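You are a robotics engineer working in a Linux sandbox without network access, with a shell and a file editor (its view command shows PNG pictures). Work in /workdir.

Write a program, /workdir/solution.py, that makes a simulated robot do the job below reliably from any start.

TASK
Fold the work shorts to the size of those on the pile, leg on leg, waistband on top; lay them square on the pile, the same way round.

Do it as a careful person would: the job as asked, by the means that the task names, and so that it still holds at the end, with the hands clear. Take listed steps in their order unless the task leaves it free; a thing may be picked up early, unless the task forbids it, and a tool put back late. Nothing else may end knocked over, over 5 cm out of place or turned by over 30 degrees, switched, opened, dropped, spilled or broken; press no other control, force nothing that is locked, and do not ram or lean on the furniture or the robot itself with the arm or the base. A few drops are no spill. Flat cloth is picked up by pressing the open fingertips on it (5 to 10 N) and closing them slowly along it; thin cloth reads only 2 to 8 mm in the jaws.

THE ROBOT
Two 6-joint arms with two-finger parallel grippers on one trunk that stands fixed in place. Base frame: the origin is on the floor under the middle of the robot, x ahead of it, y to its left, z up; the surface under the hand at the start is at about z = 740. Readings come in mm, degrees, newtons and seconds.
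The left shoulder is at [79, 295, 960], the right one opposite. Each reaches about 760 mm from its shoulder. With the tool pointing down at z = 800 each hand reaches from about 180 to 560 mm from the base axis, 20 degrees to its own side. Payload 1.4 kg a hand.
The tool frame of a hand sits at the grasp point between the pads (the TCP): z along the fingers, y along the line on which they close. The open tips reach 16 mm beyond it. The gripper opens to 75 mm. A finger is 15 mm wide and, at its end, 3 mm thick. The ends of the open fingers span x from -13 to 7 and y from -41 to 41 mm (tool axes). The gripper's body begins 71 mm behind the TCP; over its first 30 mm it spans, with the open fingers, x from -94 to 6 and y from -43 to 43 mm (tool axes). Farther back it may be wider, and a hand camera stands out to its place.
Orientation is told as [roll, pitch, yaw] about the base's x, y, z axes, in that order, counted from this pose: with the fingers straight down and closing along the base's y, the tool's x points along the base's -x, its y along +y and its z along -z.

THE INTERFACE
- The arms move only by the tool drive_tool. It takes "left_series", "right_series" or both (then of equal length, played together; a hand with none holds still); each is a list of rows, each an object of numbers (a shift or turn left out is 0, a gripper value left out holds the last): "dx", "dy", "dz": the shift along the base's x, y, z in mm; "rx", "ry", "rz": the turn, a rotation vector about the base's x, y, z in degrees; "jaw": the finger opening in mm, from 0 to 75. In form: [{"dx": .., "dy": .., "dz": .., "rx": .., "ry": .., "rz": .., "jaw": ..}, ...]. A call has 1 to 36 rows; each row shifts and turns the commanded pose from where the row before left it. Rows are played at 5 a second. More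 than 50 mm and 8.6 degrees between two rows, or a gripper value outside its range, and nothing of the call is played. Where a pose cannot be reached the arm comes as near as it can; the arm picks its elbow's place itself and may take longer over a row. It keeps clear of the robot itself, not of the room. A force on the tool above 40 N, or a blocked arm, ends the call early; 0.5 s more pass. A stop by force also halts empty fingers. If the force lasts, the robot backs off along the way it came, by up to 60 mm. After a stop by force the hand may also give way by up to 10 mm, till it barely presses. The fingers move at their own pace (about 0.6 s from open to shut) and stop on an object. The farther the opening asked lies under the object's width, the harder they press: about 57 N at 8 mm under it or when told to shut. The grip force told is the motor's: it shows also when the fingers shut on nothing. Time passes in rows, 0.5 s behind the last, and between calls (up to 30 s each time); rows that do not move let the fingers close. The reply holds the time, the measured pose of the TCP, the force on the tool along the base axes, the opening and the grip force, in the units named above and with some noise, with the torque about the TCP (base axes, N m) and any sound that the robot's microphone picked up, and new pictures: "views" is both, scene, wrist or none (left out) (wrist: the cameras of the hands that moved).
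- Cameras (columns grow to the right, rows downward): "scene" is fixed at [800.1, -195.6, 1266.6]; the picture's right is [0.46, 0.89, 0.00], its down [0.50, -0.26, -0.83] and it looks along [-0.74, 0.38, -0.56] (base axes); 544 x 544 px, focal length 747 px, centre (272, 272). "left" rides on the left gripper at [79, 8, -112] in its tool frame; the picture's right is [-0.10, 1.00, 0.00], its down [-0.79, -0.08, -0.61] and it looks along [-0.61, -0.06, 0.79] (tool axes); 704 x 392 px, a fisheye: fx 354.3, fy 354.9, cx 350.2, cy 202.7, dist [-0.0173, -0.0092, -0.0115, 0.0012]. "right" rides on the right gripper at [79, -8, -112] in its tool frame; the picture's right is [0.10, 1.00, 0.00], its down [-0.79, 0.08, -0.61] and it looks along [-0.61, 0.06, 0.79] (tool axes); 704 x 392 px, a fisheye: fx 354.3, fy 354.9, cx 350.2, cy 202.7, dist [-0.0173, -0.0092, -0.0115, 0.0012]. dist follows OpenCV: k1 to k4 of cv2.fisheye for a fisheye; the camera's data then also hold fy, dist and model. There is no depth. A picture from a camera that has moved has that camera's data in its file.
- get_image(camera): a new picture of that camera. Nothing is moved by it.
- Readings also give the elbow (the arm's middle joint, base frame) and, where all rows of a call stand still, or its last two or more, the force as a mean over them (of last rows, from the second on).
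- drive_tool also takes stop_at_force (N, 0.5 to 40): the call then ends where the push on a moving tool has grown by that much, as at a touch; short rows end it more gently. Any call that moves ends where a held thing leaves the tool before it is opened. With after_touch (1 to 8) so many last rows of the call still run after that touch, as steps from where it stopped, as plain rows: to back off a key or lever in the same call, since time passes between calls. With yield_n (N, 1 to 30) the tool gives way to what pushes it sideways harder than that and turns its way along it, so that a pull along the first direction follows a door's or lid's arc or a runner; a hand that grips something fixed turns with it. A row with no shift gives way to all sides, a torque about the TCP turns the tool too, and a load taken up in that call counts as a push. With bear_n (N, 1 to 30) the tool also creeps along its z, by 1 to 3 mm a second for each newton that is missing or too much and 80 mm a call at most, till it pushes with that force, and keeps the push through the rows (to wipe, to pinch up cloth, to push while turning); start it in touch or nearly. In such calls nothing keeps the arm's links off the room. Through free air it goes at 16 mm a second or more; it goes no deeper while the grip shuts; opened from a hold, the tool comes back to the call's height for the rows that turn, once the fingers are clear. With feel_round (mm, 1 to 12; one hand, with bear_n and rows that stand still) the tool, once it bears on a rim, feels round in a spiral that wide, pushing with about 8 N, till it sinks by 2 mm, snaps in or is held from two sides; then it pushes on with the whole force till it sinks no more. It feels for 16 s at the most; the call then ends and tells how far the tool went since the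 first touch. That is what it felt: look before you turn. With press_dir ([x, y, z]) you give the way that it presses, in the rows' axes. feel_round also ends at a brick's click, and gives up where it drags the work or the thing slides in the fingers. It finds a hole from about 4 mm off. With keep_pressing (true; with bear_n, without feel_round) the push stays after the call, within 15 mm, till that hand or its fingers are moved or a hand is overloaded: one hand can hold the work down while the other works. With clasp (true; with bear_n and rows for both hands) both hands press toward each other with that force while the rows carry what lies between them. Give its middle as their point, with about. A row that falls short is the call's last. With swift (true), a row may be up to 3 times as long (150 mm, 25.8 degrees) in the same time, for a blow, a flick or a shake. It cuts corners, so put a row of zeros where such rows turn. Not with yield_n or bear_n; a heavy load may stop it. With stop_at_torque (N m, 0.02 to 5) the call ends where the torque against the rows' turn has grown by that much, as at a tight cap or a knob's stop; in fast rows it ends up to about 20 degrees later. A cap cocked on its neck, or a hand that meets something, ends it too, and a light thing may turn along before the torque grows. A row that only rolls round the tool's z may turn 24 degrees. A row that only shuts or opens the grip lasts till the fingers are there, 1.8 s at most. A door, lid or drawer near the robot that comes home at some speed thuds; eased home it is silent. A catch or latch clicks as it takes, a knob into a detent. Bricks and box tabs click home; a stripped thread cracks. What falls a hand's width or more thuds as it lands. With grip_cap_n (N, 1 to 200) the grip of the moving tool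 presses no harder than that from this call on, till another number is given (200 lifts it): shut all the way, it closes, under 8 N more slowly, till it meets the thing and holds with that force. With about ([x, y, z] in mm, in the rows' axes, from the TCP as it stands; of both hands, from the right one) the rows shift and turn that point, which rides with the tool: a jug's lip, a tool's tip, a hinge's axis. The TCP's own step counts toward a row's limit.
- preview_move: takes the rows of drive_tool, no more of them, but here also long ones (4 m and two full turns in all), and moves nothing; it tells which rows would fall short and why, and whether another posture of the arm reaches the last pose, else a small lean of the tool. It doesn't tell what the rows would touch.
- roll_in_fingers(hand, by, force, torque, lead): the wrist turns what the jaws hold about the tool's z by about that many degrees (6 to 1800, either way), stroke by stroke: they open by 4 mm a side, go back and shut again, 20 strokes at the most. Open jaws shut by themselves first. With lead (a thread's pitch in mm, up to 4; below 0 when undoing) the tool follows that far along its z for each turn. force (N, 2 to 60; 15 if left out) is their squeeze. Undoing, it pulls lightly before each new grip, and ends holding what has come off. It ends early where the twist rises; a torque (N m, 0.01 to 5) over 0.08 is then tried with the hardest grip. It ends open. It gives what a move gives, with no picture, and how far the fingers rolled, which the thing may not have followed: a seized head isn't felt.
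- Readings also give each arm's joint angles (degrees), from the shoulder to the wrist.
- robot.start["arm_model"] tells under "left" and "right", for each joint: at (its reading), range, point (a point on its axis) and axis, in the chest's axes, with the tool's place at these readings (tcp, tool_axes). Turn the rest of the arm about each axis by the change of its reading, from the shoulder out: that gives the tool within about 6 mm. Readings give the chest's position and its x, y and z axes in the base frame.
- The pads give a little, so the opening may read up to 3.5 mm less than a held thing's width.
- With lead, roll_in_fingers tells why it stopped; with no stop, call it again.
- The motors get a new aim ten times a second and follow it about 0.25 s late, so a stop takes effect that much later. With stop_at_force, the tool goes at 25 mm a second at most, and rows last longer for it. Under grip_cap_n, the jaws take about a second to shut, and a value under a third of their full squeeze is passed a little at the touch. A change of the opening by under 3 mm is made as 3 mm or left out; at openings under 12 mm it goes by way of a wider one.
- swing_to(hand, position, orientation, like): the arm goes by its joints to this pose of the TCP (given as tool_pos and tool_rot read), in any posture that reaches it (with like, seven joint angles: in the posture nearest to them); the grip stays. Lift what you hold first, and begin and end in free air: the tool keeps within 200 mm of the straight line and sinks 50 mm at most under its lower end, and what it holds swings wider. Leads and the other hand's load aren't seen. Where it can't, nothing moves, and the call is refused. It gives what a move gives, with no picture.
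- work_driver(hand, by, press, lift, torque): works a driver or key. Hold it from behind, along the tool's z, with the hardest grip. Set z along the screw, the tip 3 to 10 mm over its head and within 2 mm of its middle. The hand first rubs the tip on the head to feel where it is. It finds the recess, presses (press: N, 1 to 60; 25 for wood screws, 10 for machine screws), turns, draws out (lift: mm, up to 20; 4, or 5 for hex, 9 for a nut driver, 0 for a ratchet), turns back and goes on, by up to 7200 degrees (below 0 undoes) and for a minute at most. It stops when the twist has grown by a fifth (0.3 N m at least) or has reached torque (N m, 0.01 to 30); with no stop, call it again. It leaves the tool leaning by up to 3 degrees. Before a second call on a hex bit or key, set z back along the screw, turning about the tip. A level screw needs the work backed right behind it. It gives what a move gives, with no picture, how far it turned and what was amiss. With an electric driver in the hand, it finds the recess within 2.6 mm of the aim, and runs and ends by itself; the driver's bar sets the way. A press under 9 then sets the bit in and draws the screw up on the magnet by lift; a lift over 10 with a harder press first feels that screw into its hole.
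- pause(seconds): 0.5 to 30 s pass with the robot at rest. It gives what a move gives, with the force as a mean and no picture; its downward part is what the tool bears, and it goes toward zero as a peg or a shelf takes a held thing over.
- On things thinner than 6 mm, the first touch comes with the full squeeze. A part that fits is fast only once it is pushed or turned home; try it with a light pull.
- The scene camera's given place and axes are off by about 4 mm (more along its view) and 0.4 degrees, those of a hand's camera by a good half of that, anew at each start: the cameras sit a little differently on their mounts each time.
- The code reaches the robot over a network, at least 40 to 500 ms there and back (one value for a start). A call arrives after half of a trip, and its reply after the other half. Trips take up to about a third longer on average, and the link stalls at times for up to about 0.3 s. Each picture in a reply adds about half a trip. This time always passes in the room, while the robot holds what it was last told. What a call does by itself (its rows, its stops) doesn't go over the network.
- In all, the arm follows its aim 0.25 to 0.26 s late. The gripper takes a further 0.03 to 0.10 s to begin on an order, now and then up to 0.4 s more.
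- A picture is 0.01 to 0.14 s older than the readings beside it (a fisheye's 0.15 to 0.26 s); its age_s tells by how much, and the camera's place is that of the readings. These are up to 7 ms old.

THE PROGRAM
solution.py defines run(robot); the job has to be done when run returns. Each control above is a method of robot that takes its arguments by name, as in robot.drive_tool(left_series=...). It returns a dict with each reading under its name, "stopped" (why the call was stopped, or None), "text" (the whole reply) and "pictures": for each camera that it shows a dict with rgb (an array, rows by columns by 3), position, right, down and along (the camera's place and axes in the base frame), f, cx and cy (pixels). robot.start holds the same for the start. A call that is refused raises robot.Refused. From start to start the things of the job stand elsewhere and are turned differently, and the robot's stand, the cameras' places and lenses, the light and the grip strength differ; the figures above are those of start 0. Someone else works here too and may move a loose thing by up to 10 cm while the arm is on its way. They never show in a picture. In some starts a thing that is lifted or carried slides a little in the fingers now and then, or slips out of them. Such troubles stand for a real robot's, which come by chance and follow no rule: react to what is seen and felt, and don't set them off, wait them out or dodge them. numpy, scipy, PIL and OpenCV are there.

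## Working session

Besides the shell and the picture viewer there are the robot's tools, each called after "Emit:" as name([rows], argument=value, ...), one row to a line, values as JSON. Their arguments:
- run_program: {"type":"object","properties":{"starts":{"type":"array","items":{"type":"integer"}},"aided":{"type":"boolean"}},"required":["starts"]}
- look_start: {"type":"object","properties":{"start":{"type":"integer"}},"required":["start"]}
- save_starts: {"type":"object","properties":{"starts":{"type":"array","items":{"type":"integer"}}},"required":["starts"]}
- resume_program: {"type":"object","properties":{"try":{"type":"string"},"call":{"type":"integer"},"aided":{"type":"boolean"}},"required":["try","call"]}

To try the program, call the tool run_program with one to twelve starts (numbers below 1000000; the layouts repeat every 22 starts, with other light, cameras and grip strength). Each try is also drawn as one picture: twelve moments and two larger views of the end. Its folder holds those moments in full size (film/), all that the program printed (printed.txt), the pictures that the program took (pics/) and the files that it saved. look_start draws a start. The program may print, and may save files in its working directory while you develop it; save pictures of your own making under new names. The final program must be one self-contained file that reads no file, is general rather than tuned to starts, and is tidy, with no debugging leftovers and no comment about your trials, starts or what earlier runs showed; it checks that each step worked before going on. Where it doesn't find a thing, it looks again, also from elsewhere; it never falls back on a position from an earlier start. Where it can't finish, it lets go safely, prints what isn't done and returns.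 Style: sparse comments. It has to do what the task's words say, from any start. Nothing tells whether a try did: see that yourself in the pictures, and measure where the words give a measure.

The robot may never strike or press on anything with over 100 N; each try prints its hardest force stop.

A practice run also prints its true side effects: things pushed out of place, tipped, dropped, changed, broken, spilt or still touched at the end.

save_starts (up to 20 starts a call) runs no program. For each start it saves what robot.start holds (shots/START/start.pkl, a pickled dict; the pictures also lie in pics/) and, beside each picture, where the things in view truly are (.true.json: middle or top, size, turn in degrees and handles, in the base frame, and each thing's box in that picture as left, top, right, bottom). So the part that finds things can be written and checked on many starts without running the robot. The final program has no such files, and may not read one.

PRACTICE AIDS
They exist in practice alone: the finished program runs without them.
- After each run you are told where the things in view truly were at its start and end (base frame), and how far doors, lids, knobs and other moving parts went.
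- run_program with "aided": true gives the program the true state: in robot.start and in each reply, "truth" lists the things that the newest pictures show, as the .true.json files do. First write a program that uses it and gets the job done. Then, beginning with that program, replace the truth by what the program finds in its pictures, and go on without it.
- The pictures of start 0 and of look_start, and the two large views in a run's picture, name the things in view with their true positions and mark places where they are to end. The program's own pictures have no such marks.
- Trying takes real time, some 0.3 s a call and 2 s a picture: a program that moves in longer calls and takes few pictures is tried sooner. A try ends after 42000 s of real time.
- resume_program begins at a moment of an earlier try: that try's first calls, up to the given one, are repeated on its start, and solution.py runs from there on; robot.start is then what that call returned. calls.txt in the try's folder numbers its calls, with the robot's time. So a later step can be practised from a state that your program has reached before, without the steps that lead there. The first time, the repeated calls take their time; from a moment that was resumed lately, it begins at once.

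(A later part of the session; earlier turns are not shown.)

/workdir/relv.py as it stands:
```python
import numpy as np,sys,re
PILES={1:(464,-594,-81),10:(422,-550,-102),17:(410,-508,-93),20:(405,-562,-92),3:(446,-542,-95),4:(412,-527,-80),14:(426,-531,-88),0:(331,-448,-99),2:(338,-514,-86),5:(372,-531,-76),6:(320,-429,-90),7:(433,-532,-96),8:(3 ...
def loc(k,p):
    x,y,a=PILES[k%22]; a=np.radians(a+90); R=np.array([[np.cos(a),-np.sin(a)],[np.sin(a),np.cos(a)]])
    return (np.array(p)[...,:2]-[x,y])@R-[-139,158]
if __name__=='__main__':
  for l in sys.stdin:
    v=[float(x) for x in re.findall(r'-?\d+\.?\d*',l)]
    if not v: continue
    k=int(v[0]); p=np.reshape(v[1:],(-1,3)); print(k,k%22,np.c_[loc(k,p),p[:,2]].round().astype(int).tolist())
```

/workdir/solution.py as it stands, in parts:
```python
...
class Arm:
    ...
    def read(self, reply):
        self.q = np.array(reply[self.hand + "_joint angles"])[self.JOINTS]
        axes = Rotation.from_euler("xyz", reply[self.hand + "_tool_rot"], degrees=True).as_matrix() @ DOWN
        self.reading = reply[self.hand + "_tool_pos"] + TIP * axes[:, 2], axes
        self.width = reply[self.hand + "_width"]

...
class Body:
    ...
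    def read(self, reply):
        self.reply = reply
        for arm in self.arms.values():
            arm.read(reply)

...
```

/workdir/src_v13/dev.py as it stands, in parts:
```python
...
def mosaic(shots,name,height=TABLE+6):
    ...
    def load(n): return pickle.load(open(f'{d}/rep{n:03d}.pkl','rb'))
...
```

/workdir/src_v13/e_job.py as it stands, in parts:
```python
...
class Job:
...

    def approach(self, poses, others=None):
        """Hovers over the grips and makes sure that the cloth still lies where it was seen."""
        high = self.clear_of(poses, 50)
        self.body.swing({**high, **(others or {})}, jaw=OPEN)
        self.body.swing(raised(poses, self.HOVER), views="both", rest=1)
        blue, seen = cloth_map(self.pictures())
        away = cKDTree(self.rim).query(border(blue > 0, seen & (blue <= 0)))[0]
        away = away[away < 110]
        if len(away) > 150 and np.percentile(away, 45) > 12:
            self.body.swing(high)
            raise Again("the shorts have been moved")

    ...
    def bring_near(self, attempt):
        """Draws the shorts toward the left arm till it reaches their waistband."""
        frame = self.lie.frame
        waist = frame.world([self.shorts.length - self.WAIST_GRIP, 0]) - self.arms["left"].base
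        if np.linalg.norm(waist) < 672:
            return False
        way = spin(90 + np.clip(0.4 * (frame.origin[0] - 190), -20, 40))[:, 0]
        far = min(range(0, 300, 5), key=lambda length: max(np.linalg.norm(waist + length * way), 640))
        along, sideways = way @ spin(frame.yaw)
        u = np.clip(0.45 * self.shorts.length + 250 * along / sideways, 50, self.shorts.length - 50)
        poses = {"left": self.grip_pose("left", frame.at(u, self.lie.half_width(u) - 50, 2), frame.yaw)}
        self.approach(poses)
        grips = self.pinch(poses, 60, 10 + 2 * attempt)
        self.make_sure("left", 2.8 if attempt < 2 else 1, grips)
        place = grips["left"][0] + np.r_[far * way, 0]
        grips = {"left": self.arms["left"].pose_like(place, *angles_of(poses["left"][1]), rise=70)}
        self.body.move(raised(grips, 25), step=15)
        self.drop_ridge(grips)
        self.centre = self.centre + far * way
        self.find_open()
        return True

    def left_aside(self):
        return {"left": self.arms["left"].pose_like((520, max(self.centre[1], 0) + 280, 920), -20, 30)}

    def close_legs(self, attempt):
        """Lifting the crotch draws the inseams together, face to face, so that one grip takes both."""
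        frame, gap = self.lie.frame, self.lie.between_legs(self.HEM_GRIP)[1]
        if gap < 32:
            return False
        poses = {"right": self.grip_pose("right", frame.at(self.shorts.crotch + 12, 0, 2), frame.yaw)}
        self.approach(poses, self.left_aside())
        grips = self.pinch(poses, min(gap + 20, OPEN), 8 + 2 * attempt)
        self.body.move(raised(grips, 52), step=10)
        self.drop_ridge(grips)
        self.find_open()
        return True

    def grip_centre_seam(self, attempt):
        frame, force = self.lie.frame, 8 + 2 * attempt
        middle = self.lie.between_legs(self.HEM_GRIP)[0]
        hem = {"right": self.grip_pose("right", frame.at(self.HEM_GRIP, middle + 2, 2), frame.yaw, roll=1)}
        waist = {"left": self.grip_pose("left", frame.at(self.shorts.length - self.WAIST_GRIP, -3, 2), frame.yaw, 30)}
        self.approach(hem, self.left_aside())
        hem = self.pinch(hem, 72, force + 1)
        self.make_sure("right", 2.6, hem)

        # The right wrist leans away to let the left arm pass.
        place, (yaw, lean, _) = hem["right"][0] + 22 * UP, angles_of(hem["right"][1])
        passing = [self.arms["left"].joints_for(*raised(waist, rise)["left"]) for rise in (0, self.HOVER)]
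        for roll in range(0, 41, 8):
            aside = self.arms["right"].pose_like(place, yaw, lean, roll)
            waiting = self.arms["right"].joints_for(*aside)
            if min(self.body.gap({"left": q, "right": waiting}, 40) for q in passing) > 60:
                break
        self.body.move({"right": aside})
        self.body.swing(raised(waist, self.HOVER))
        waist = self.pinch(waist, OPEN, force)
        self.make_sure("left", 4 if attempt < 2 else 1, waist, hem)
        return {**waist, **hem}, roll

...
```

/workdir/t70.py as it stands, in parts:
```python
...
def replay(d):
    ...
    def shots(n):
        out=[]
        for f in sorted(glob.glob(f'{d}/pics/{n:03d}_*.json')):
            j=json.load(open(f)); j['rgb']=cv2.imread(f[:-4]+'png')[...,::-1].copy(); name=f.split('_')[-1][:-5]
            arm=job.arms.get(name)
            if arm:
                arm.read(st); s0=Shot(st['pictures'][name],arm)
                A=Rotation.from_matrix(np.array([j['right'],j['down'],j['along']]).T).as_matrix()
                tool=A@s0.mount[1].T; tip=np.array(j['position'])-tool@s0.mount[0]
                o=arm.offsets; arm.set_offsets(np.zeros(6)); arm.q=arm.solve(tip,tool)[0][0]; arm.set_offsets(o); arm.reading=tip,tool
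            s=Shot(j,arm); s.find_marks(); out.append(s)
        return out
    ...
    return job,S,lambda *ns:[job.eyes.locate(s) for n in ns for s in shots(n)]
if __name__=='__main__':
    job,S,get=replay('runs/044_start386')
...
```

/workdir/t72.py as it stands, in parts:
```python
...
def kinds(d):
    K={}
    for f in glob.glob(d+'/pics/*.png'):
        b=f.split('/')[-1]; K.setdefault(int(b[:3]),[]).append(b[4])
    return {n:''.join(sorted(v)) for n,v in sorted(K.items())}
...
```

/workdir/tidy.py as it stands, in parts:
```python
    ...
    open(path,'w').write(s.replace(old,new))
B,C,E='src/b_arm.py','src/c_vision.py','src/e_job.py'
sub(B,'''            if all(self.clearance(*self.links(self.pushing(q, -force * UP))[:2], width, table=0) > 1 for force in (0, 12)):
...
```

View /workdir/tmp/b.png

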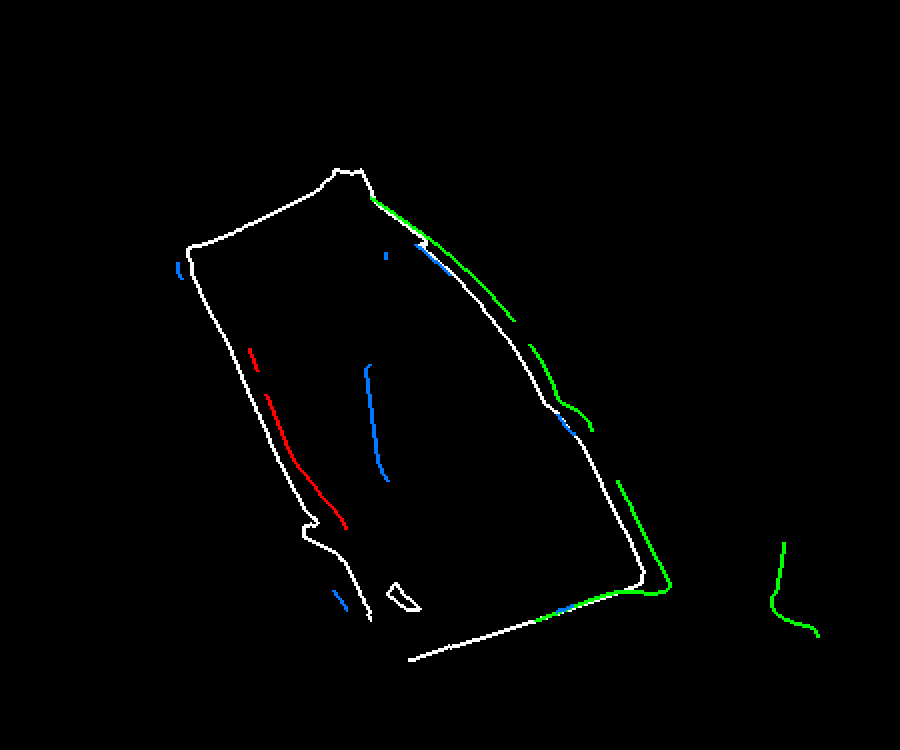

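View /workdir/runs/045_start408/film.png

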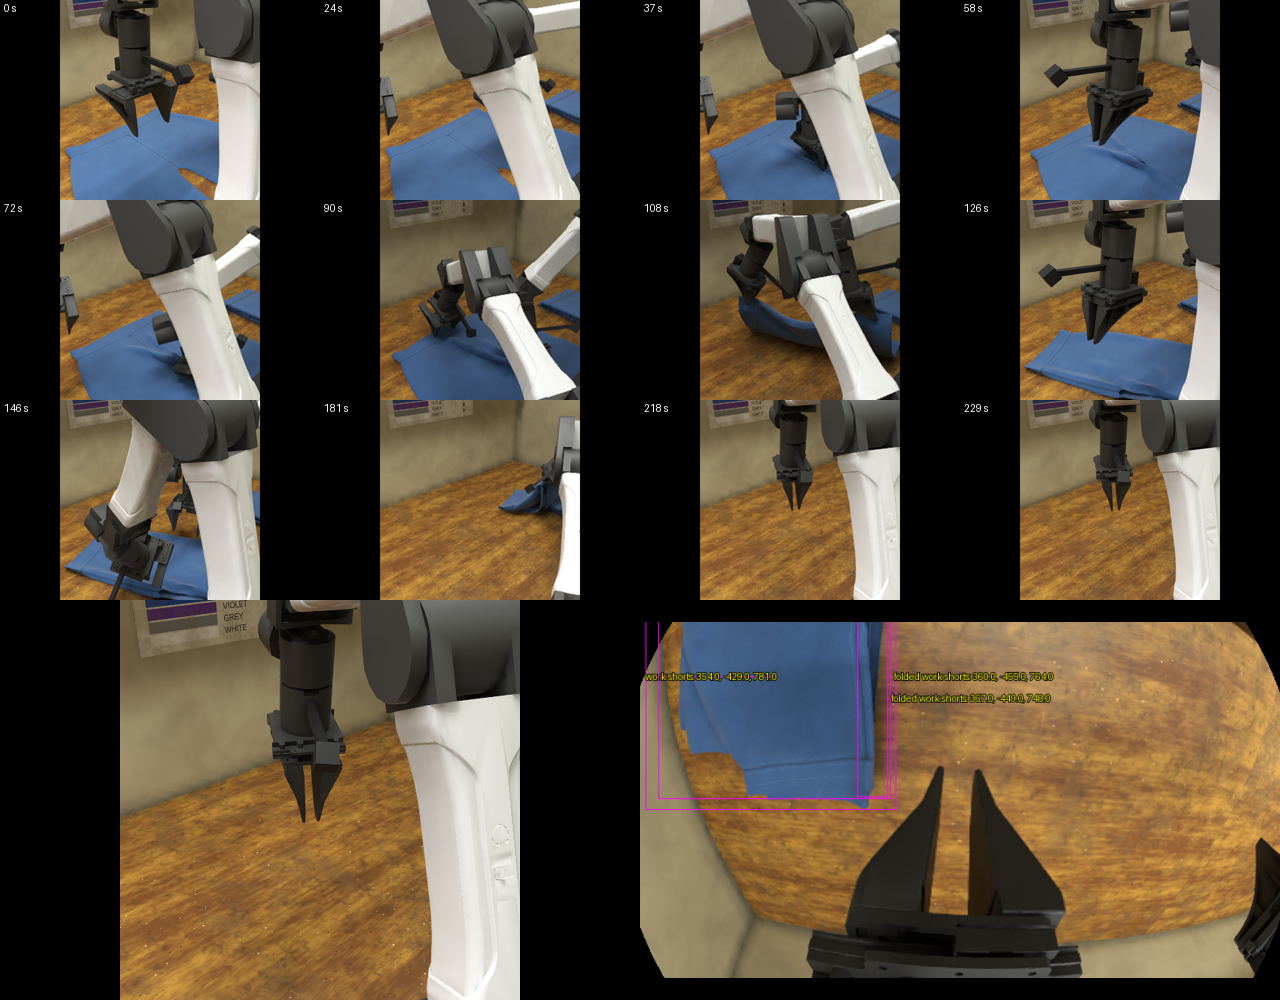

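View /workdir/runs/045_start405/film.png

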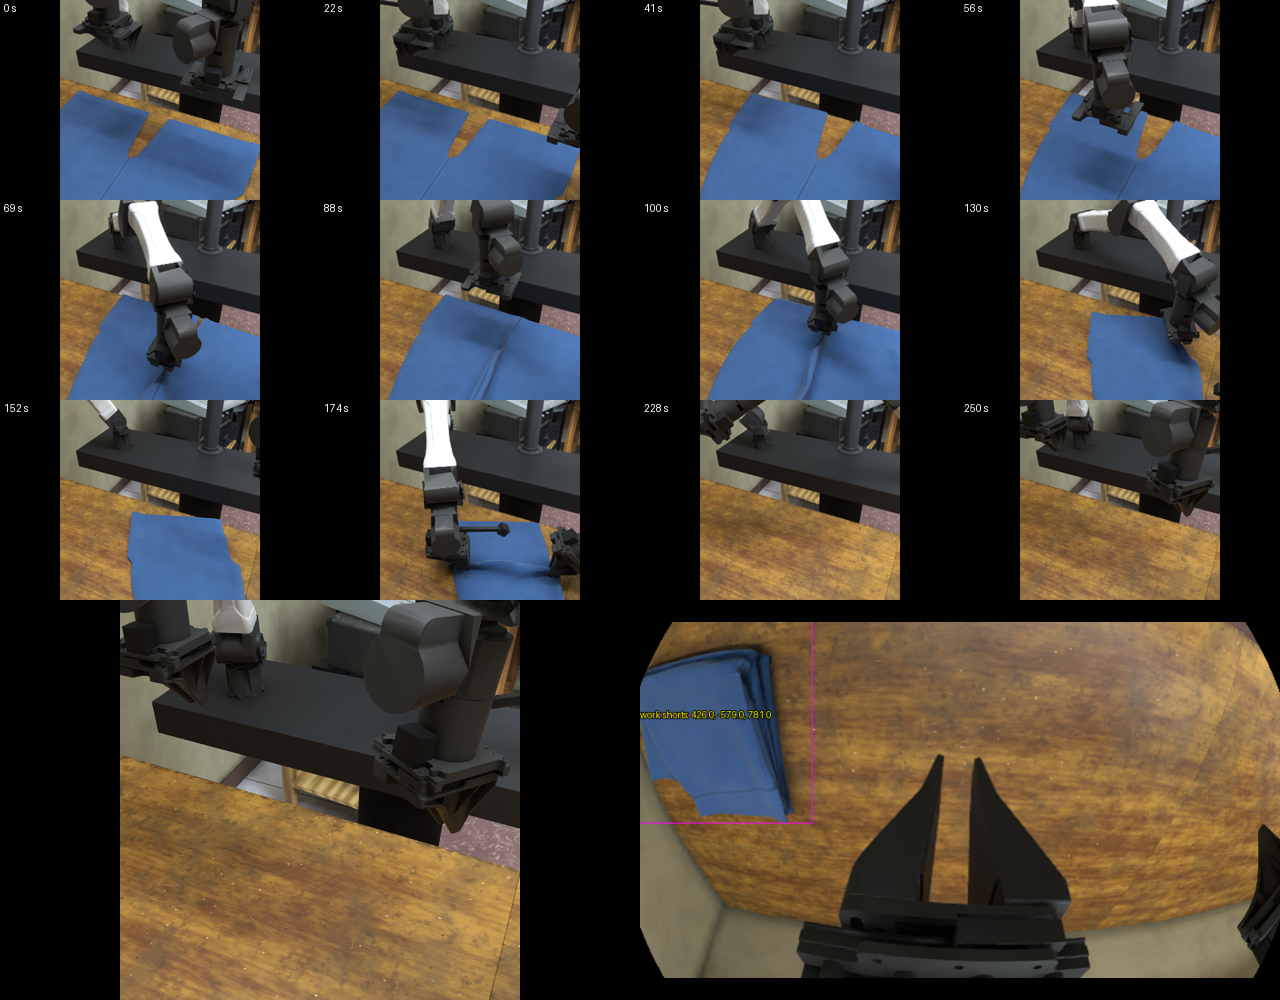

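```bash
cd /workdir && python3 - <<'EOF'
p='src/e_job.py'; s=open(p).read()
for old,new,n in [
 ('def approach(self, poses, others=None):','def approach(self, poses, attempt, others=None):',1),
 ('np.percentile(away, 45) > 12:','np.percentile(away, 45) > 12 + 8 * attempt:',1),
 ('self.approach(poses)','self.approach(poses, attempt)',2),
 ('self.approach(poses, self.left_aside())','self.approach(poses, attempt, self.left_aside())',1),
 ('self.approach(hem, self.left_aside())','self.approach(hem, attempt, self.left_aside())',1),
 ('"the shorts have been moved"','"the shorts seem to have been moved"',1)]:
    assert s.count(old)==n,old; s=s.replace(old,new)
open(p,'w').write(s)
EOF
N=1 SK=4 timeout 500 python3 dry.py 440 441 457; FAIL='[2,5]' python3 dry.py 446; sh fin.sh; diff solution.py solution_045.py; grep -n "open(\|truth\|pickle\|DEV\|imwrite" solution.py
```

```text
START 440 [188.  79.] (331, -448, -99) [ 329. -259.] 18.0 [57. 70.] [28. 35.] [0. 0.]
START 441 [237. -71.] (464, -594, -81) [ 452. -335.] 32.0 [110. 143.] [64. 64.] [-0.  0.]
START 457 [240.  27.] (410, -508, -93) [ 390. -322.] 32.0 [57. 70.] [28. 35.] [ 0. -0.]
Once more: the right hand missed some of the cloth.
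Once more: the left hand missed some of the cloth.
START 446 [190.  80.] (320, -429, -90) [ 280. -251.] 0.0 [58. 69.] [29. 34.] [ 0. -0.]
1209 solution.py
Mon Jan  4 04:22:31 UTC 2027
972c972
<     def approach(self, poses, attempt, others=None):
---
>     def approach(self, poses, others=None):
980c980
<         if len(away) > 150 and np.percentile(away, 45) > 12 + 8 * attempt:
---
>         if len(away) > 150 and np.percentile(away, 45) > 12:
982c982
<             raise Again("the shorts seem to have been moved")
---
>             raise Again("the shorts have been moved")
1039c1039
<         self.approach(poses, attempt)
---
>         self.approach(poses)
1059c1059
<         self.approach(poses, attempt, self.left_aside())
---
>         self.approach(poses, self.left_aside())
1071c1071
<         self.approach(hem, attempt, self.left_aside())
---
>         self.approach(hem, self.left_aside())
1137c1137
<         self.approach(poses, attempt)
---
>         self.approach(poses)
910:        self.find_open(shots)
912:    def find_open(self, shots=()):
1047:        self.find_open()
1063:        self.find_open()
```

Emit:
run_program(starts=[440,441,446,447,453,454,455,456,457,458,459,460])

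```text
start 440: the program ran to its end; ended at 232 s after 72 calls; force stops 0; side effects: none; picture: runs/046_start440/film.png
truly, at the start (base frame, mm): work shorts middle [428.0, 80.0, 743.0], its own corners (two of the hem, then the upper outer ends) [[190.0, 397.0, 747.0], [190.0, -237.0, 746.0], [670.0, -118.0, 747.0], [669.0, 275.0, 751.0]], the middle of its top edge [670.0, 80.0, 742.0], 100% lying open; folded work shorts middle [331.0, -448.0, 764.0], turned -99.0 degrees; folded work shorts middle [337.0, -443.0, 748.0], turned -102.0 degrees
truly, at the end (base frame, mm): work shorts middle [319.0, -426.0, 781.0], its own corners (two of the hem, then the upper outer ends) [[399.0, -582.0, 774.0], [376.0, -600.0, 772.0], [464.0, -495.0, 796.0], [466.0, -486.0, 777.0]], the middle of its top edge [478.0, -313.0, 789.0], 31% lying open; folded work shorts middle [331.0, -448.0, 764.0], turned -99.0 degrees; folded work shorts middle [337.0, -443.0, 748.0], turned -102.0 degrees
The shorts are folded and lie on the pile.

start 441: the program ran to its end; ended at 459 s after 146 calls; force stops 0; side effects: none; picture: runs/046_start441/film.png
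truly, at the start (base frame, mm): work shorts middle [478.0, -70.0, 743.0], its own corners (two of the hem, then the upper outer ends) [[240.0, 247.0, 747.0], [240.0, -387.0, 746.0], [720.0, -268.0, 747.0], [719.0, 125.0, 751.0]], the middle of its top edge [720.0, -70.0, 742.0], 100% lying open; folded work shorts middle [464.0, -594.0, 764.0], turned -81.0 degrees; folded work shorts middle [469.0, -587.0, 748.0], turned -84.0 degrees
truly, at the end (base frame, mm): work shorts middle [492.0, -497.0, 775.0], its own corners (two of the hem, then the upper outer ends) [[621.0, -368.0, 741.0], [537.0, -714.0, 773.0], [590.0, -608.0, 777.0], [593.0, -300.0, 752.0]], the middle of its top edge [565.0, -420.0, 783.0], 38% lying open
Once more: the left hand missed some of the cloth.
Once more: the right hand missed some of the cloth.
Once more: the right hand missed some of the cloth.
Not done: the folded shorts do not lie square on the pile (they reach 50 mm beyond its edge).

start 446: the program ran to its end; ended at 202 s after 69 calls; force stops 0; side effects: none; picture: runs/046_start446/film.png
truly, at the start (base frame, mm): work shorts middle [428.0, 80.0, 743.0], its own corners (two of the hem, then the upper outer ends) [[190.0, 397.0, 747.0], [190.0, -237.0, 746.0], [670.0, -118.0, 747.0], [669.0, 275.0, 751.0]], the middle of its top edge [670.0, 80.0, 742.0], 100% lying open; folded work shorts middle [320.0, -429.0, 764.0], turned -90.0 degrees; folded work shorts middle [326.0, -423.0, 748.0], turned -93.0 degrees
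truly, at the end (base frame, mm): work shorts middle [306.0, -415.0, 781.0], its own corners (two of the hem, then the upper outer ends) [[396.0, -580.0, 768.0], [375.0, -592.0, 771.0], [455.0, -455.0, 797.0], [457.0, -451.0, 778.0]], the middle of its top edge [443.0, -267.0, 782.0], 32% lying open; folded work shorts middle [320.0, -429.0, 764.0], turned -90.0 degrees; folded work shorts middle [326.0, -423.0, 748.0], turned -93.0 degrees
The shorts are folded and lie on the pile.

start 447: the program ran to its end; ended at 206 s after 69 calls; force stops 0; side effects: none; picture: runs/046_start447/film.png
truly, at the start (base frame, mm): work shorts middle [428.0, -20.0, 743.0], its own corners (two of the hem, then the upper outer ends) [[190.0, 297.0, 747.0], [190.0, -337.0, 746.0], [670.0, -218.0, 747.0], [669.0, 175.0, 751.0]], the middle of its top edge [670.0, -20.0, 742.0], 100% lying open; folded work shorts middle [433.0, -532.0, 764.0], turned -96.0 degrees; folded work shorts middle [439.0, -527.0, 748.0], turned -98.0 degrees
truly, at the end (base frame, mm): work shorts middle [422.0, -513.0, 782.0], its own corners (two of the hem, then the upper outer ends) [[513.0, -676.0, 782.0], [480.0, -678.0, 772.0], [566.0, -581.0, 787.0], [561.0, -559.0, 773.0]], the middle of its top edge [573.0, -389.0, 783.0], 31% lying open; folded work shorts middle [433.0, -532.0, 764.0], turned -96.0 degrees; folded work shorts middle [439.0, -527.0, 748.0], turned -98.0 degrees
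The shorts are folded and lie on the pile.

start 453: the program ran to its end; ended at 231 s after 71 calls; force stops 0; side effects: none; picture: runs/046_start453/film.png
truly, at the start (base frame, mm): work shorts middle [428.0, -20.0, 743.0], its own corners (two of the hem, then the upper outer ends) [[190.0, 297.0, 747.0], [190.0, -337.0, 746.0], [670.0, -218.0, 747.0], [669.0, 175.0, 751.0]], the middle of its top edge [670.0, -20.0, 742.0], 100% lying open; folded work shorts middle [429.0, -529.0, 764.0], turned -85.0 degrees; folded work shorts middle [434.0, -523.0, 748.0], turned -88.0 degrees
truly, at the end (base frame, mm): work shorts middle [411.0, -510.0, 782.0], its own corners (two of the hem, then the upper outer ends) [[513.0, -686.0, 770.0], [497.0, -681.0, 773.0], [557.0, -545.0, 792.0], [552.0, -537.0, 774.0]], the middle of its top edge [534.0, -361.0, 782.0], 30% lying open; folded work shorts middle [429.0, -530.0, 764.0], turned -85.0 degrees; folded work shorts middle [434.0, -523.0, 748.0], turned -88.0 degrees
The shorts are folded and lie on the pile.

start 454: the program ran to its end; ended at 199 s after 70 calls; force stops 0; side effects: none; picture: runs/046_start454/film.png
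truly, at the start (base frame, mm): work shorts middle [428.0, -20.0, 743.0], its own corners (two of the hem, then the upper outer ends) [[190.0, 297.0, 747.0], [190.0, -337.0, 746.0], [670.0, -218.0, 747.0], [669.0, 175.0, 751.0]], the middle of its top edge [670.0, -20.0, 742.0], 100% lying open
truly, at the end (base frame, mm): work shorts middle [403.0, -513.0, 782.0], its own corners (two of the hem, then the upper outer ends) [[512.0, -671.0, 782.0], [496.0, -674.0, 773.0], [551.0, -547.0, 798.0], [543.0, -533.0, 773.0]], the middle of its top edge [529.0, -368.0, 781.0], 30% lying open; folded work shorts middle [426.0, -532.0, 764.0], turned -88.0 degrees; folded work shorts middle [431.0, -525.0, 748.0], turned -91.0 degrees
The shorts are folded and lie on the pile.

start 455: the program ran to its end; ended at 204 s after 72 calls; force stops 0; side effects: none; picture: runs/046_start455/film.png
truly, at the start (base frame, mm): work shorts middle [428.0, -20.0, 743.0], its own corners (two of the hem, then the upper outer ends) [[190.0, 297.0, 747.0], [190.0, -337.0, 746.0], [670.0, -218.0, 747.0], [669.0, 175.0, 751.0]], the middle of its top edge [670.0, -20.0, 742.0], 100% lying open; folded work shorts middle [315.0, -536.0, 764.0], turned -96.0 degrees; folded work shorts middle [321.0, -530.0, 748.0], turned -99.0 degrees
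truly, at the end (base frame, mm): work shorts middle [315.0, -516.0, 781.0], its own corners (two of the hem, then the upper outer ends) [[381.0, -700.0, 767.0], [355.0, -700.0, 772.0], [457.0, -579.0, 790.0], [452.0, -577.0, 774.0]], the middle of its top edge [468.0, -397.0, 777.0], 31% lying open; folded work shorts middle [315.0, -536.0, 764.0], turned -96.0 degrees; folded work shorts middle [321.0, -531.0, 748.0], turned -99.0 degrees
The shorts are folded and lie on the pile.

start 456: the program ran to its end; ended at 212 s after 72 calls; force stops 0; side effects: none; picture: runs/046_start456/film.png
truly, at the start (base frame, mm): work shorts middle [428.0, -20.0, 743.0], its own corners (two of the hem, then the upper outer ends) [[190.0, 297.0, 747.0], [190.0, -337.0, 746.0], [670.0, -218.0, 747.0], [669.0, 175.0, 751.0]], the middle of its top edge [670.0, -20.0, 742.0], 100% lying open; folded work shorts middle [318.0, -520.0, 764.0], turned -86.0 degrees; folded work shorts middle [323.0, -513.0, 748.0], turned -89.0 degrees
truly, at the end (base frame, mm): work shorts middle [312.0, -502.0, 781.0], its own corners (two of the hem, then the upper outer ends) [[414.0, -663.0, 779.0], [389.0, -674.0, 769.0], [464.0, -533.0, 794.0], [462.0, -537.0, 775.0]], the middle of its top edge [444.0, -357.0, 778.0], 32% lying open; folded work shorts middle [318.0, -520.0, 764.0], turned -86.0 degrees; folded work shorts middle [323.0, -513.0, 748.0], turned -89.0 degrees
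The shorts are folded and lie on the pile.

start 457: the program ran to its end; ended at 252 s after 86 calls; force stops 0; side effects: none; picture: runs/046_start457/film.png
truly, at the start (base frame, mm): work shorts middle [478.0, 30.0, 743.0], its own corners (two of the hem, then the upper outer ends) [[240.0, 347.0, 747.0], [240.0, -287.0, 746.0], [720.0, -168.0, 747.0], [719.0, 225.0, 751.0]], the middle of its top edge [720.0, 30.0, 742.0], 100% lying open
truly, at the end (base frame, mm): work shorts middle [401.0, -481.0, 781.0], its own corners (two of the hem, then the upper outer ends) [[484.0, -653.0, 765.0], [459.0, -650.0, 773.0], [540.0, -532.0, 789.0], [543.0, -545.0, 779.0]], the middle of its top edge [544.0, -357.0, 775.0], 31% lying open; folded work shorts middle [410.0, -508.0, 764.0], turned -92.0 degrees; folded work shorts middle [416.0, -502.0, 748.0], turned -95.0 degrees
The shorts are folded and lie on the pile.

start 458: the program ran to its end; ended at 231 s after 85 calls; force stops 0; side effects: none; picture: runs/046_start458/film.png
truly, at the start (base frame, mm): work shorts middle [428.0, -70.0, 743.0], its own corners (two of the hem, then the upper outer ends) [[190.0, 247.0, 747.0], [190.0, -387.0, 746.0], [670.0, -268.0, 747.0], [669.0, 125.0, 751.0]], the middle of its top edge [670.0, -70.0, 742.0], 100% lying open; folded work shorts middle [374.0, -576.0, 764.0], turned -91.0 degrees; folded work shorts middle [380.0, -570.0, 748.0], turned -94.0 degrees
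truly, at the end (base frame, mm): work shorts middle [358.0, -546.0, 781.0], its own corners (two of the hem, then the upper outer ends) [[461.0, -678.0, 780.0], [441.0, -697.0, 773.0], [506.0, -614.0, 788.0], [508.0, -589.0, 775.0]], the middle of its top edge [508.0, -427.0, 786.0], 31% lying open; folded work shorts middle [374.0, -577.0, 764.0], turned -91.0 degrees; folded work shorts middle [379.0, -571.0, 748.0], turned -94.0 degrees
The shorts are folded and lie on the pile.

start 459: the program ran to its end; ended at 231 s after 70 calls; force stops 0; side effects: none; picture: runs/046_start459/film.png
truly, at the start (base frame, mm): work shorts middle [428.0, -20.0, 743.0], its own corners (two of the hem, then the upper outer ends) [[190.0, 297.0, 747.0], [190.0, -337.0, 746.0], [670.0, -218.0, 747.0], [669.0, 175.0, 751.0]], the middle of its top edge [670.0, -20.0, 742.0], 100% lying open
truly, at the end (base frame, mm): work shorts middle [342.0, -530.0, 781.0], its own corners (two of the hem, then the upper outer ends) [[382.0, -713.0, 768.0], [359.0, -723.0, 771.0], [473.0, -610.0, 793.0], [475.0, -606.0, 776.0]], the middle of its top edge [511.0, -431.0, 782.0], 31% lying open; folded work shorts middle [350.0, -552.0, 764.0], turned -106.0 degrees; folded work shorts middle [357.0, -547.0, 748.0], turned -109.0 degrees
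The shorts are folded and lie on the pile.

start 460: the program ran to its end; ended at 224 s after 74 calls; force stops 0; side effects: none; picture: runs/046_start460/film.png
truly, at the start (base frame, mm): work shorts middle [428.0, -20.0, 743.0], its own corners (two of the hem, then the upper outer ends) [[190.0, 297.0, 747.0], [190.0, -337.0, 746.0], [670.0, -218.0, 747.0], [669.0, 175.0, 751.0]], the middle of its top edge [670.0, -20.0, 742.0], 100% lying open
truly, at the end (base frame, mm): work shorts middle [386.0, -542.0, 784.0], its own corners (two of the hem, then the upper outer ends) [[469.0, -710.0, 796.0], [452.0, -710.0, 773.0], [526.0, -602.0, 792.0], [518.0, -592.0, 773.0]], the middle of its top edge [526.0, -418.0, 777.0], 30% lying open; folded work shorts middle [404.0, -563.0, 764.0], turned -92.0 degrees; folded work shorts middle [410.0, -557.0, 748.0], turned -94.0 degrees
The shorts are folded and lie on the pile.
```

```bash
cd /workdir && cp solution.py solution_046.py && rm -rf src_v14 && cp -r src src_v14 && python3 relv.py <<'EOF'
440 [[399.0, -582.0, 774.0], [376.0, -600.0, 772.0], [464.0, -495.0, 796.0], [466.0, -486.0, 777.0]] [478.0, -313.0, 789.0] [319.0, -426.0, 781.0]
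441 [[621.0, -368.0, 741.0], [537.0, -714.0, 773.0], [590.0, -608.0, 777.0], [593.0, -300.0, 752.0]] [565.0, -420.0, 783.0] [492.0, -497.0, 775.0]
446 [[396.0, -580.0, 768.0], [375.0, -592.0, 771.0], [455.0, -455.0, 797.0], [457.0, -451.0, 778.0]] [443.0, -267.0, 782.0] [306.0, -415.0, 781.0]
447 [[513.0, -676.0, 782.0], [480.0, -678.0, 772.0], [566.0, -581.0, 787.0], [561.0, -559.0, 773.0]] [573.0, -389.0, 783.0] [422.0, -513.0, 782.0]
453 [[513.0, -686.0, 770.0], [497.0, -681.0, 773.0], [557.0, -545.0, 792.0], [552.0, -537.0, 774.0]] [534.0, -361.0, 782.0] [411.0, -510.0, 782.0]
454 [[512.0, -671.0, 782.0], [496.0, -674.0, 773.0], [551.0, -547.0, 798.0], [543.0, -533.0, 773.0]] [529.0, -368.0, 781.0] [403.0, -513.0, 782.0]
455 [[381.0, -700.0, 767.0], [355.0, -700.0, 772.0], [457.0, -579.0, 790.0], [452.0, -577.0, 774.0]] [468.0, -397.0, 777.0] [315.0, -516.0, 781.0]
456 [[414.0, -663.0, 779.0], [389.0, -674.0, 769.0], [464.0, -533.0, 794.0], [462.0, -537.0, 775.0]] [444.0, -357.0, 778.0] [312.0, -502.0, 781.0]
457 [[484.0, -653.0, 765.0], [459.0, -650.0, 773.0], [540.0, -532.0, 789.0], [543.0, -545.0, 779.0]] [544.0, -357.0, 775.0] [401.0, -481.0, 781.0]
458 [[461.0, -678.0, 780.0], [441.0, -697.0, 773.0], [506.0, -614.0, 788.0], [508.0, -589.0, 775.0]] [508.0, -427.0, 786.0] [358.0, -546.0, 781.0]
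459 [[382.0, -713.0, 768.0], [359.0, -723.0, 771.0], [473.0, -610.0, 793.0], [475.0, -606.0, 776.0]] [511.0, -431.0, 782.0] [342.0, -530.0, 781.0]
460 [[469.0, -710.0, 796.0], [452.0, -710.0, 773.0], [526.0, -602.0, 792.0], [518.0, -592.0, 773.0]] [526.0, -418.0, 777.0] [386.0, -542.0, 784.0]
EOF
python3 ends3.py runs/046_*; ls runs/046_start441/pics | grep png | tr '\n' ' '
```

```text
440 0 [[227, -280, 774], [207, -301, 772], [278, -184, 796], [278, -174, 777], [263, -2, 789], [124, -138, 781]]
441 1 [[329, 41, 741], [192, -288, 773], [261, -192, 777], [312, 112, 752], [266, -2, 783], [182, -67, 775]]
446 6 [[215, -309, 768], [194, -321, 771], [274, -184, 797], [276, -180, 778], [262, 4, 782], [125, -144, 781]]
447 7 [[234, -293, 782], [201, -298, 772], [276, -193, 787], [269, -171, 773], [263, -1, 783], [126, -140, 782]]
453 13 [[209, -322, 770], [193, -315, 773], [265, -185, 792], [261, -177, 774], [258, 0, 782], [123, -138, 782]]
454 14 [[220, -301, 782], [204, -303, 773], [263, -178, 798], [256, -164, 773], [248, 1, 781], [117, -139, 782]]
455 15 [[222, -314, 767], [196, -317, 772], [285, -186, 790], [280, -184, 774], [277, -4, 777], [137, -138, 781]]
456 16 [[225, -307, 779], [199, -317, 769], [284, -181, 794], [281, -185, 775], [276, -4, 778], [134, -140, 781]]
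457 17 [[220, -299, 765], [195, -297, 773], [270, -175, 789], [274, -188, 779], [265, 0, 775], [129, -132, 781]]
458 18 [[228, -258, 780], [208, -278, 773], [272, -194, 788], [273, -169, 775], [270, -7, 786], [122, -128, 781]]
459 19 [[214, -305, 768], [195, -321, 771], [273, -181, 793], [274, -176, 776], [261, 2, 782], [126, -140, 781]]
460 20 [[208, -304, 796], [191, -304, 773], [261, -194, 792], [253, -184, 773], [255, -10, 777], [119, -139, 784]]
000_left.png 000_right.png 000_scene.png 001_left.png 001_right.png 003_left.png 003_right.png 003_scene.png 004_left.png 004_right.png 008_left.png 008_scene.png 022_left.png 022_right.png 022_scene.png 023_left.png 023_right.png 023_scene.png 026_right.png 026_scene.png 040_left.png 040_right.png 040_scene.png 041_left.png 041_right.png 041_scene.png 044_right.png 044_scene.png 071_left.png 071_right.png 071_scene.png 072_left.png 072_right.png 072_scene.png 073_right.png 073_scene.png 074_right.png 074_scene.png 076_left.png 076_right.png 076_scene.png 090_left.png 090_right.png 090_scene.png 091_left.png 091_right.png 091_scene.png 092_right.png 092_scene.png 093_right.png 093_scene.png 095_left.png 095_right.png 095_scene.png 108_left.png 108_right.png 108_scene.png 109_left.png 109_right.png 109_scene.png 110_right.png 110_scene.png 111_right.png 111_scene.png 113_left.png 113_right.png 113_scene.png 126_left.png 126_right.png 126_scene.png 127_left.png 127_right.png 127_scene.png 128_left.png 128_right.png 128_scene.png 129_left.png 129_right.png 129_scene.png 130_left.png 130_right.png 130_scene.png 131_left.png 131_right.png 131_scene.png 132_right.png 132_scene.png 133_right.png 133_scene.png 135_left.png 135_right.png 135_scene.png 142_left.png 142_right.png 151_left.png 153_left.png 155_left.png 157_left.png 160_left.png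 167_right.png 167_scene.png 168_right.png 168_scene.png 
```

View /workdir/tmp/a.png

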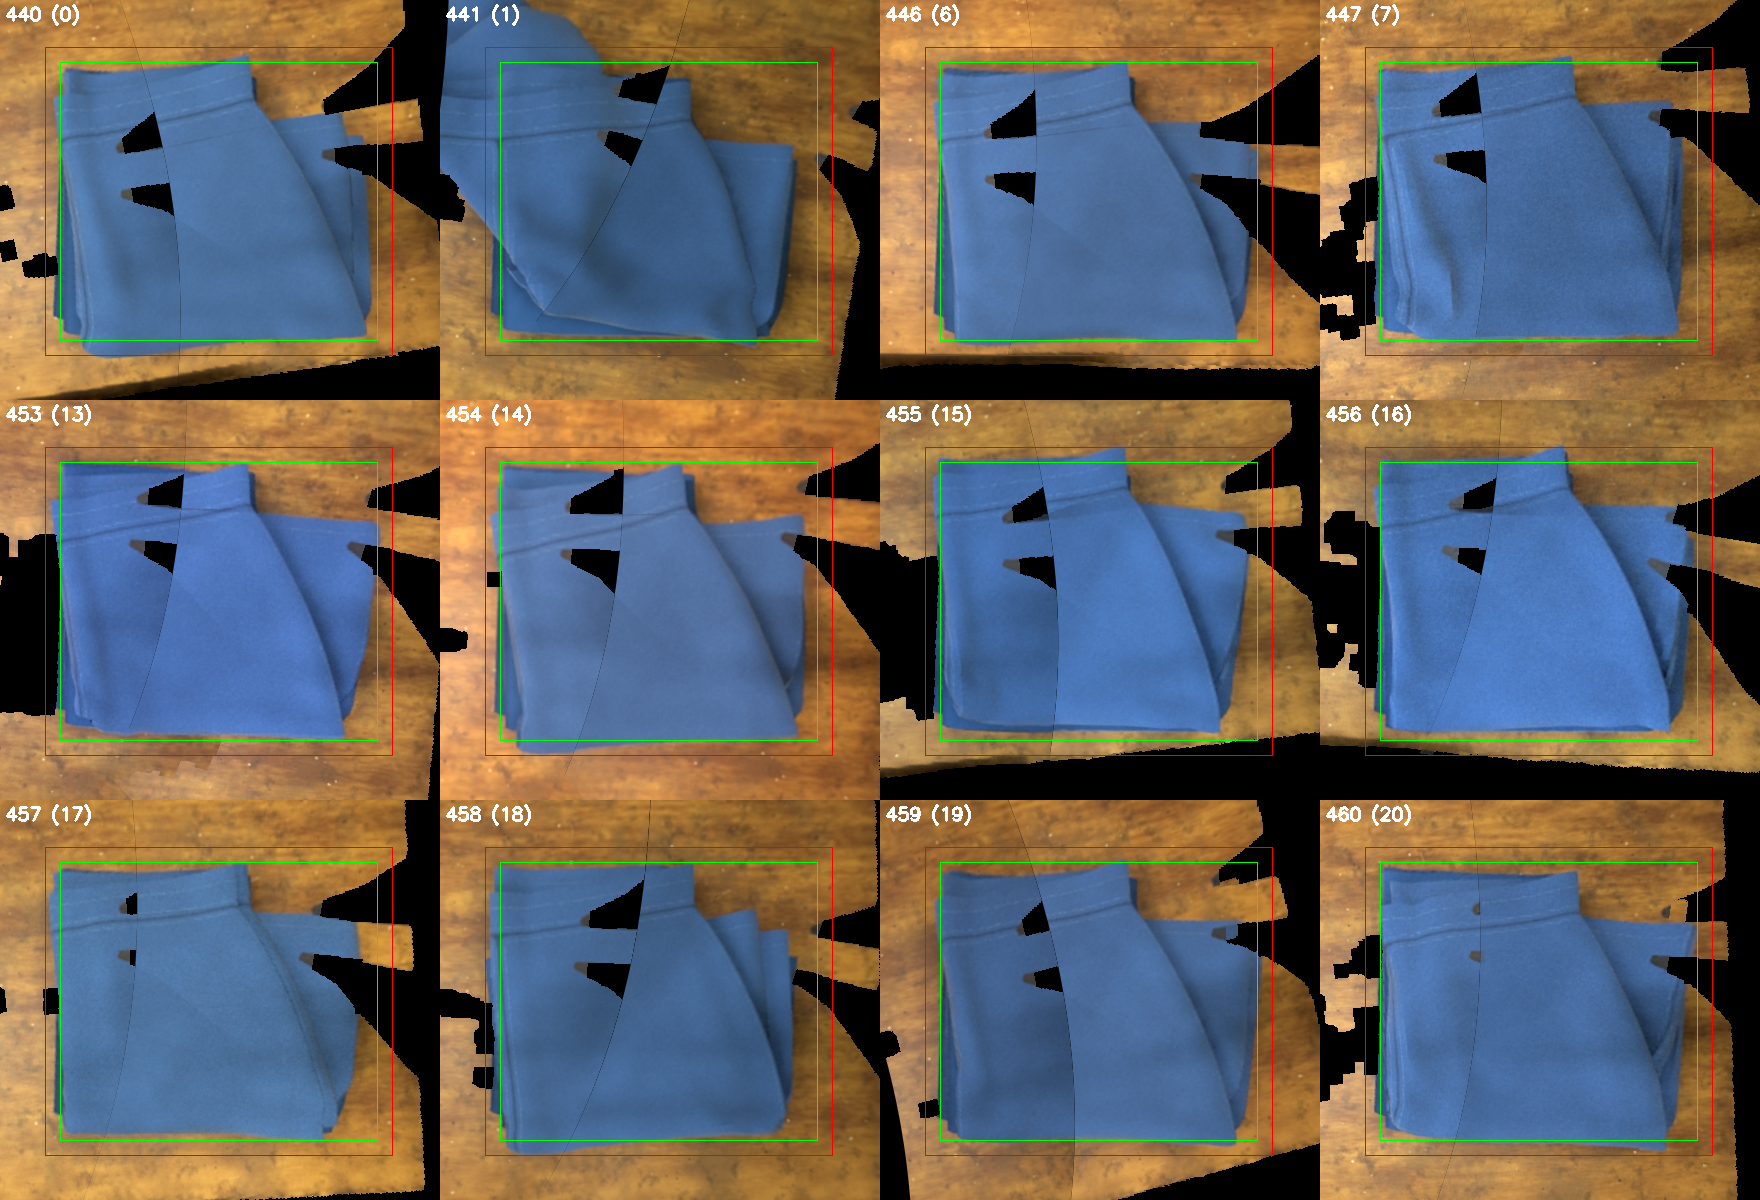

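View /workdir/runs/046_start441/film.png

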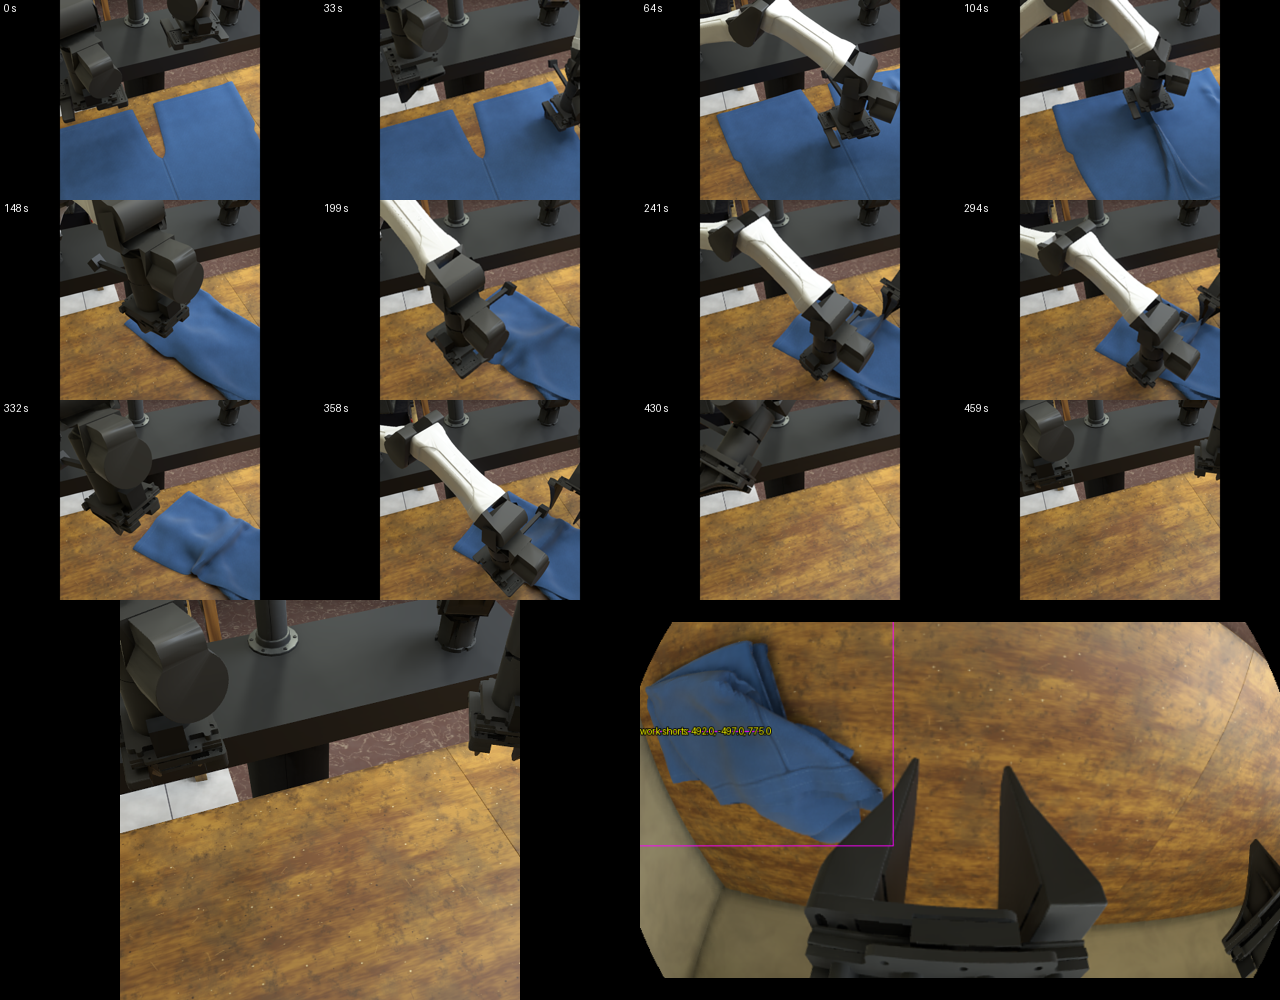

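```bash
cd /workdir && cat > t75.py <<'EOF'
import sys,os
from multiprocessing import Pool
exec(open('t70.py').read().split("if __name__")[0])
def kinds(d):
    K={}
    for f in glob.glob(d+'/pics/*.png'):
        b=f.split('/')[-1]; K.setdefault(int(b[:3]),[]).append(b[4])
    return {n:''.join(sorted(v)) for n,v in sorted(K.items())}
def looks(d):
    prev=None; out=[]
    for n,k in kinds(d).items():
        if n<6 or k!='lrs': continue
        z=min(json.load(open(f))['position'][2] for f in glob.glob(f'{d}/pics/{n:03d}_*.json'))
        if z<960: continue
        if prev==n-1: out.append((prev,n)); prev=None
        else: prev=n
    return out
def one(d):
    job,S,get=replay(d); k=d.split('start')[1]; ims=[]
    for ns in looks(d)[:5]:
        f=f'tmp/mo_{k}_{ns[0]}.png'; mosaic(get(*ns),f); im=cv2.imread(f)[80:740,50:850]
        im=np.clip(1.3*cv2.resize(im,None,fx=.62,fy=.62,interpolation=cv2.INTER_AREA),0,255).astype(np.uint8); cv2.putText(im,f'{k} {ns[0]}',(5,20),0,.6,(255,255,255),2); ims.append(im)
    return ims
if __name__=='__main__':
    ims=sum(Pool(4).map(one,sys.argv[1:]),[])
    while len(ims)%4: ims.append(0*ims[0])
    cv2.imwrite('tmp/a.png',np.vstack([np.hstack(ims[i:i+4]) for i in range(0,len(ims),4)]))
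EOF
python3 t75.py runs/046_start441 runs/046_start458 runs/046_start440 runs/046_start453
```

```text
(no output)
```

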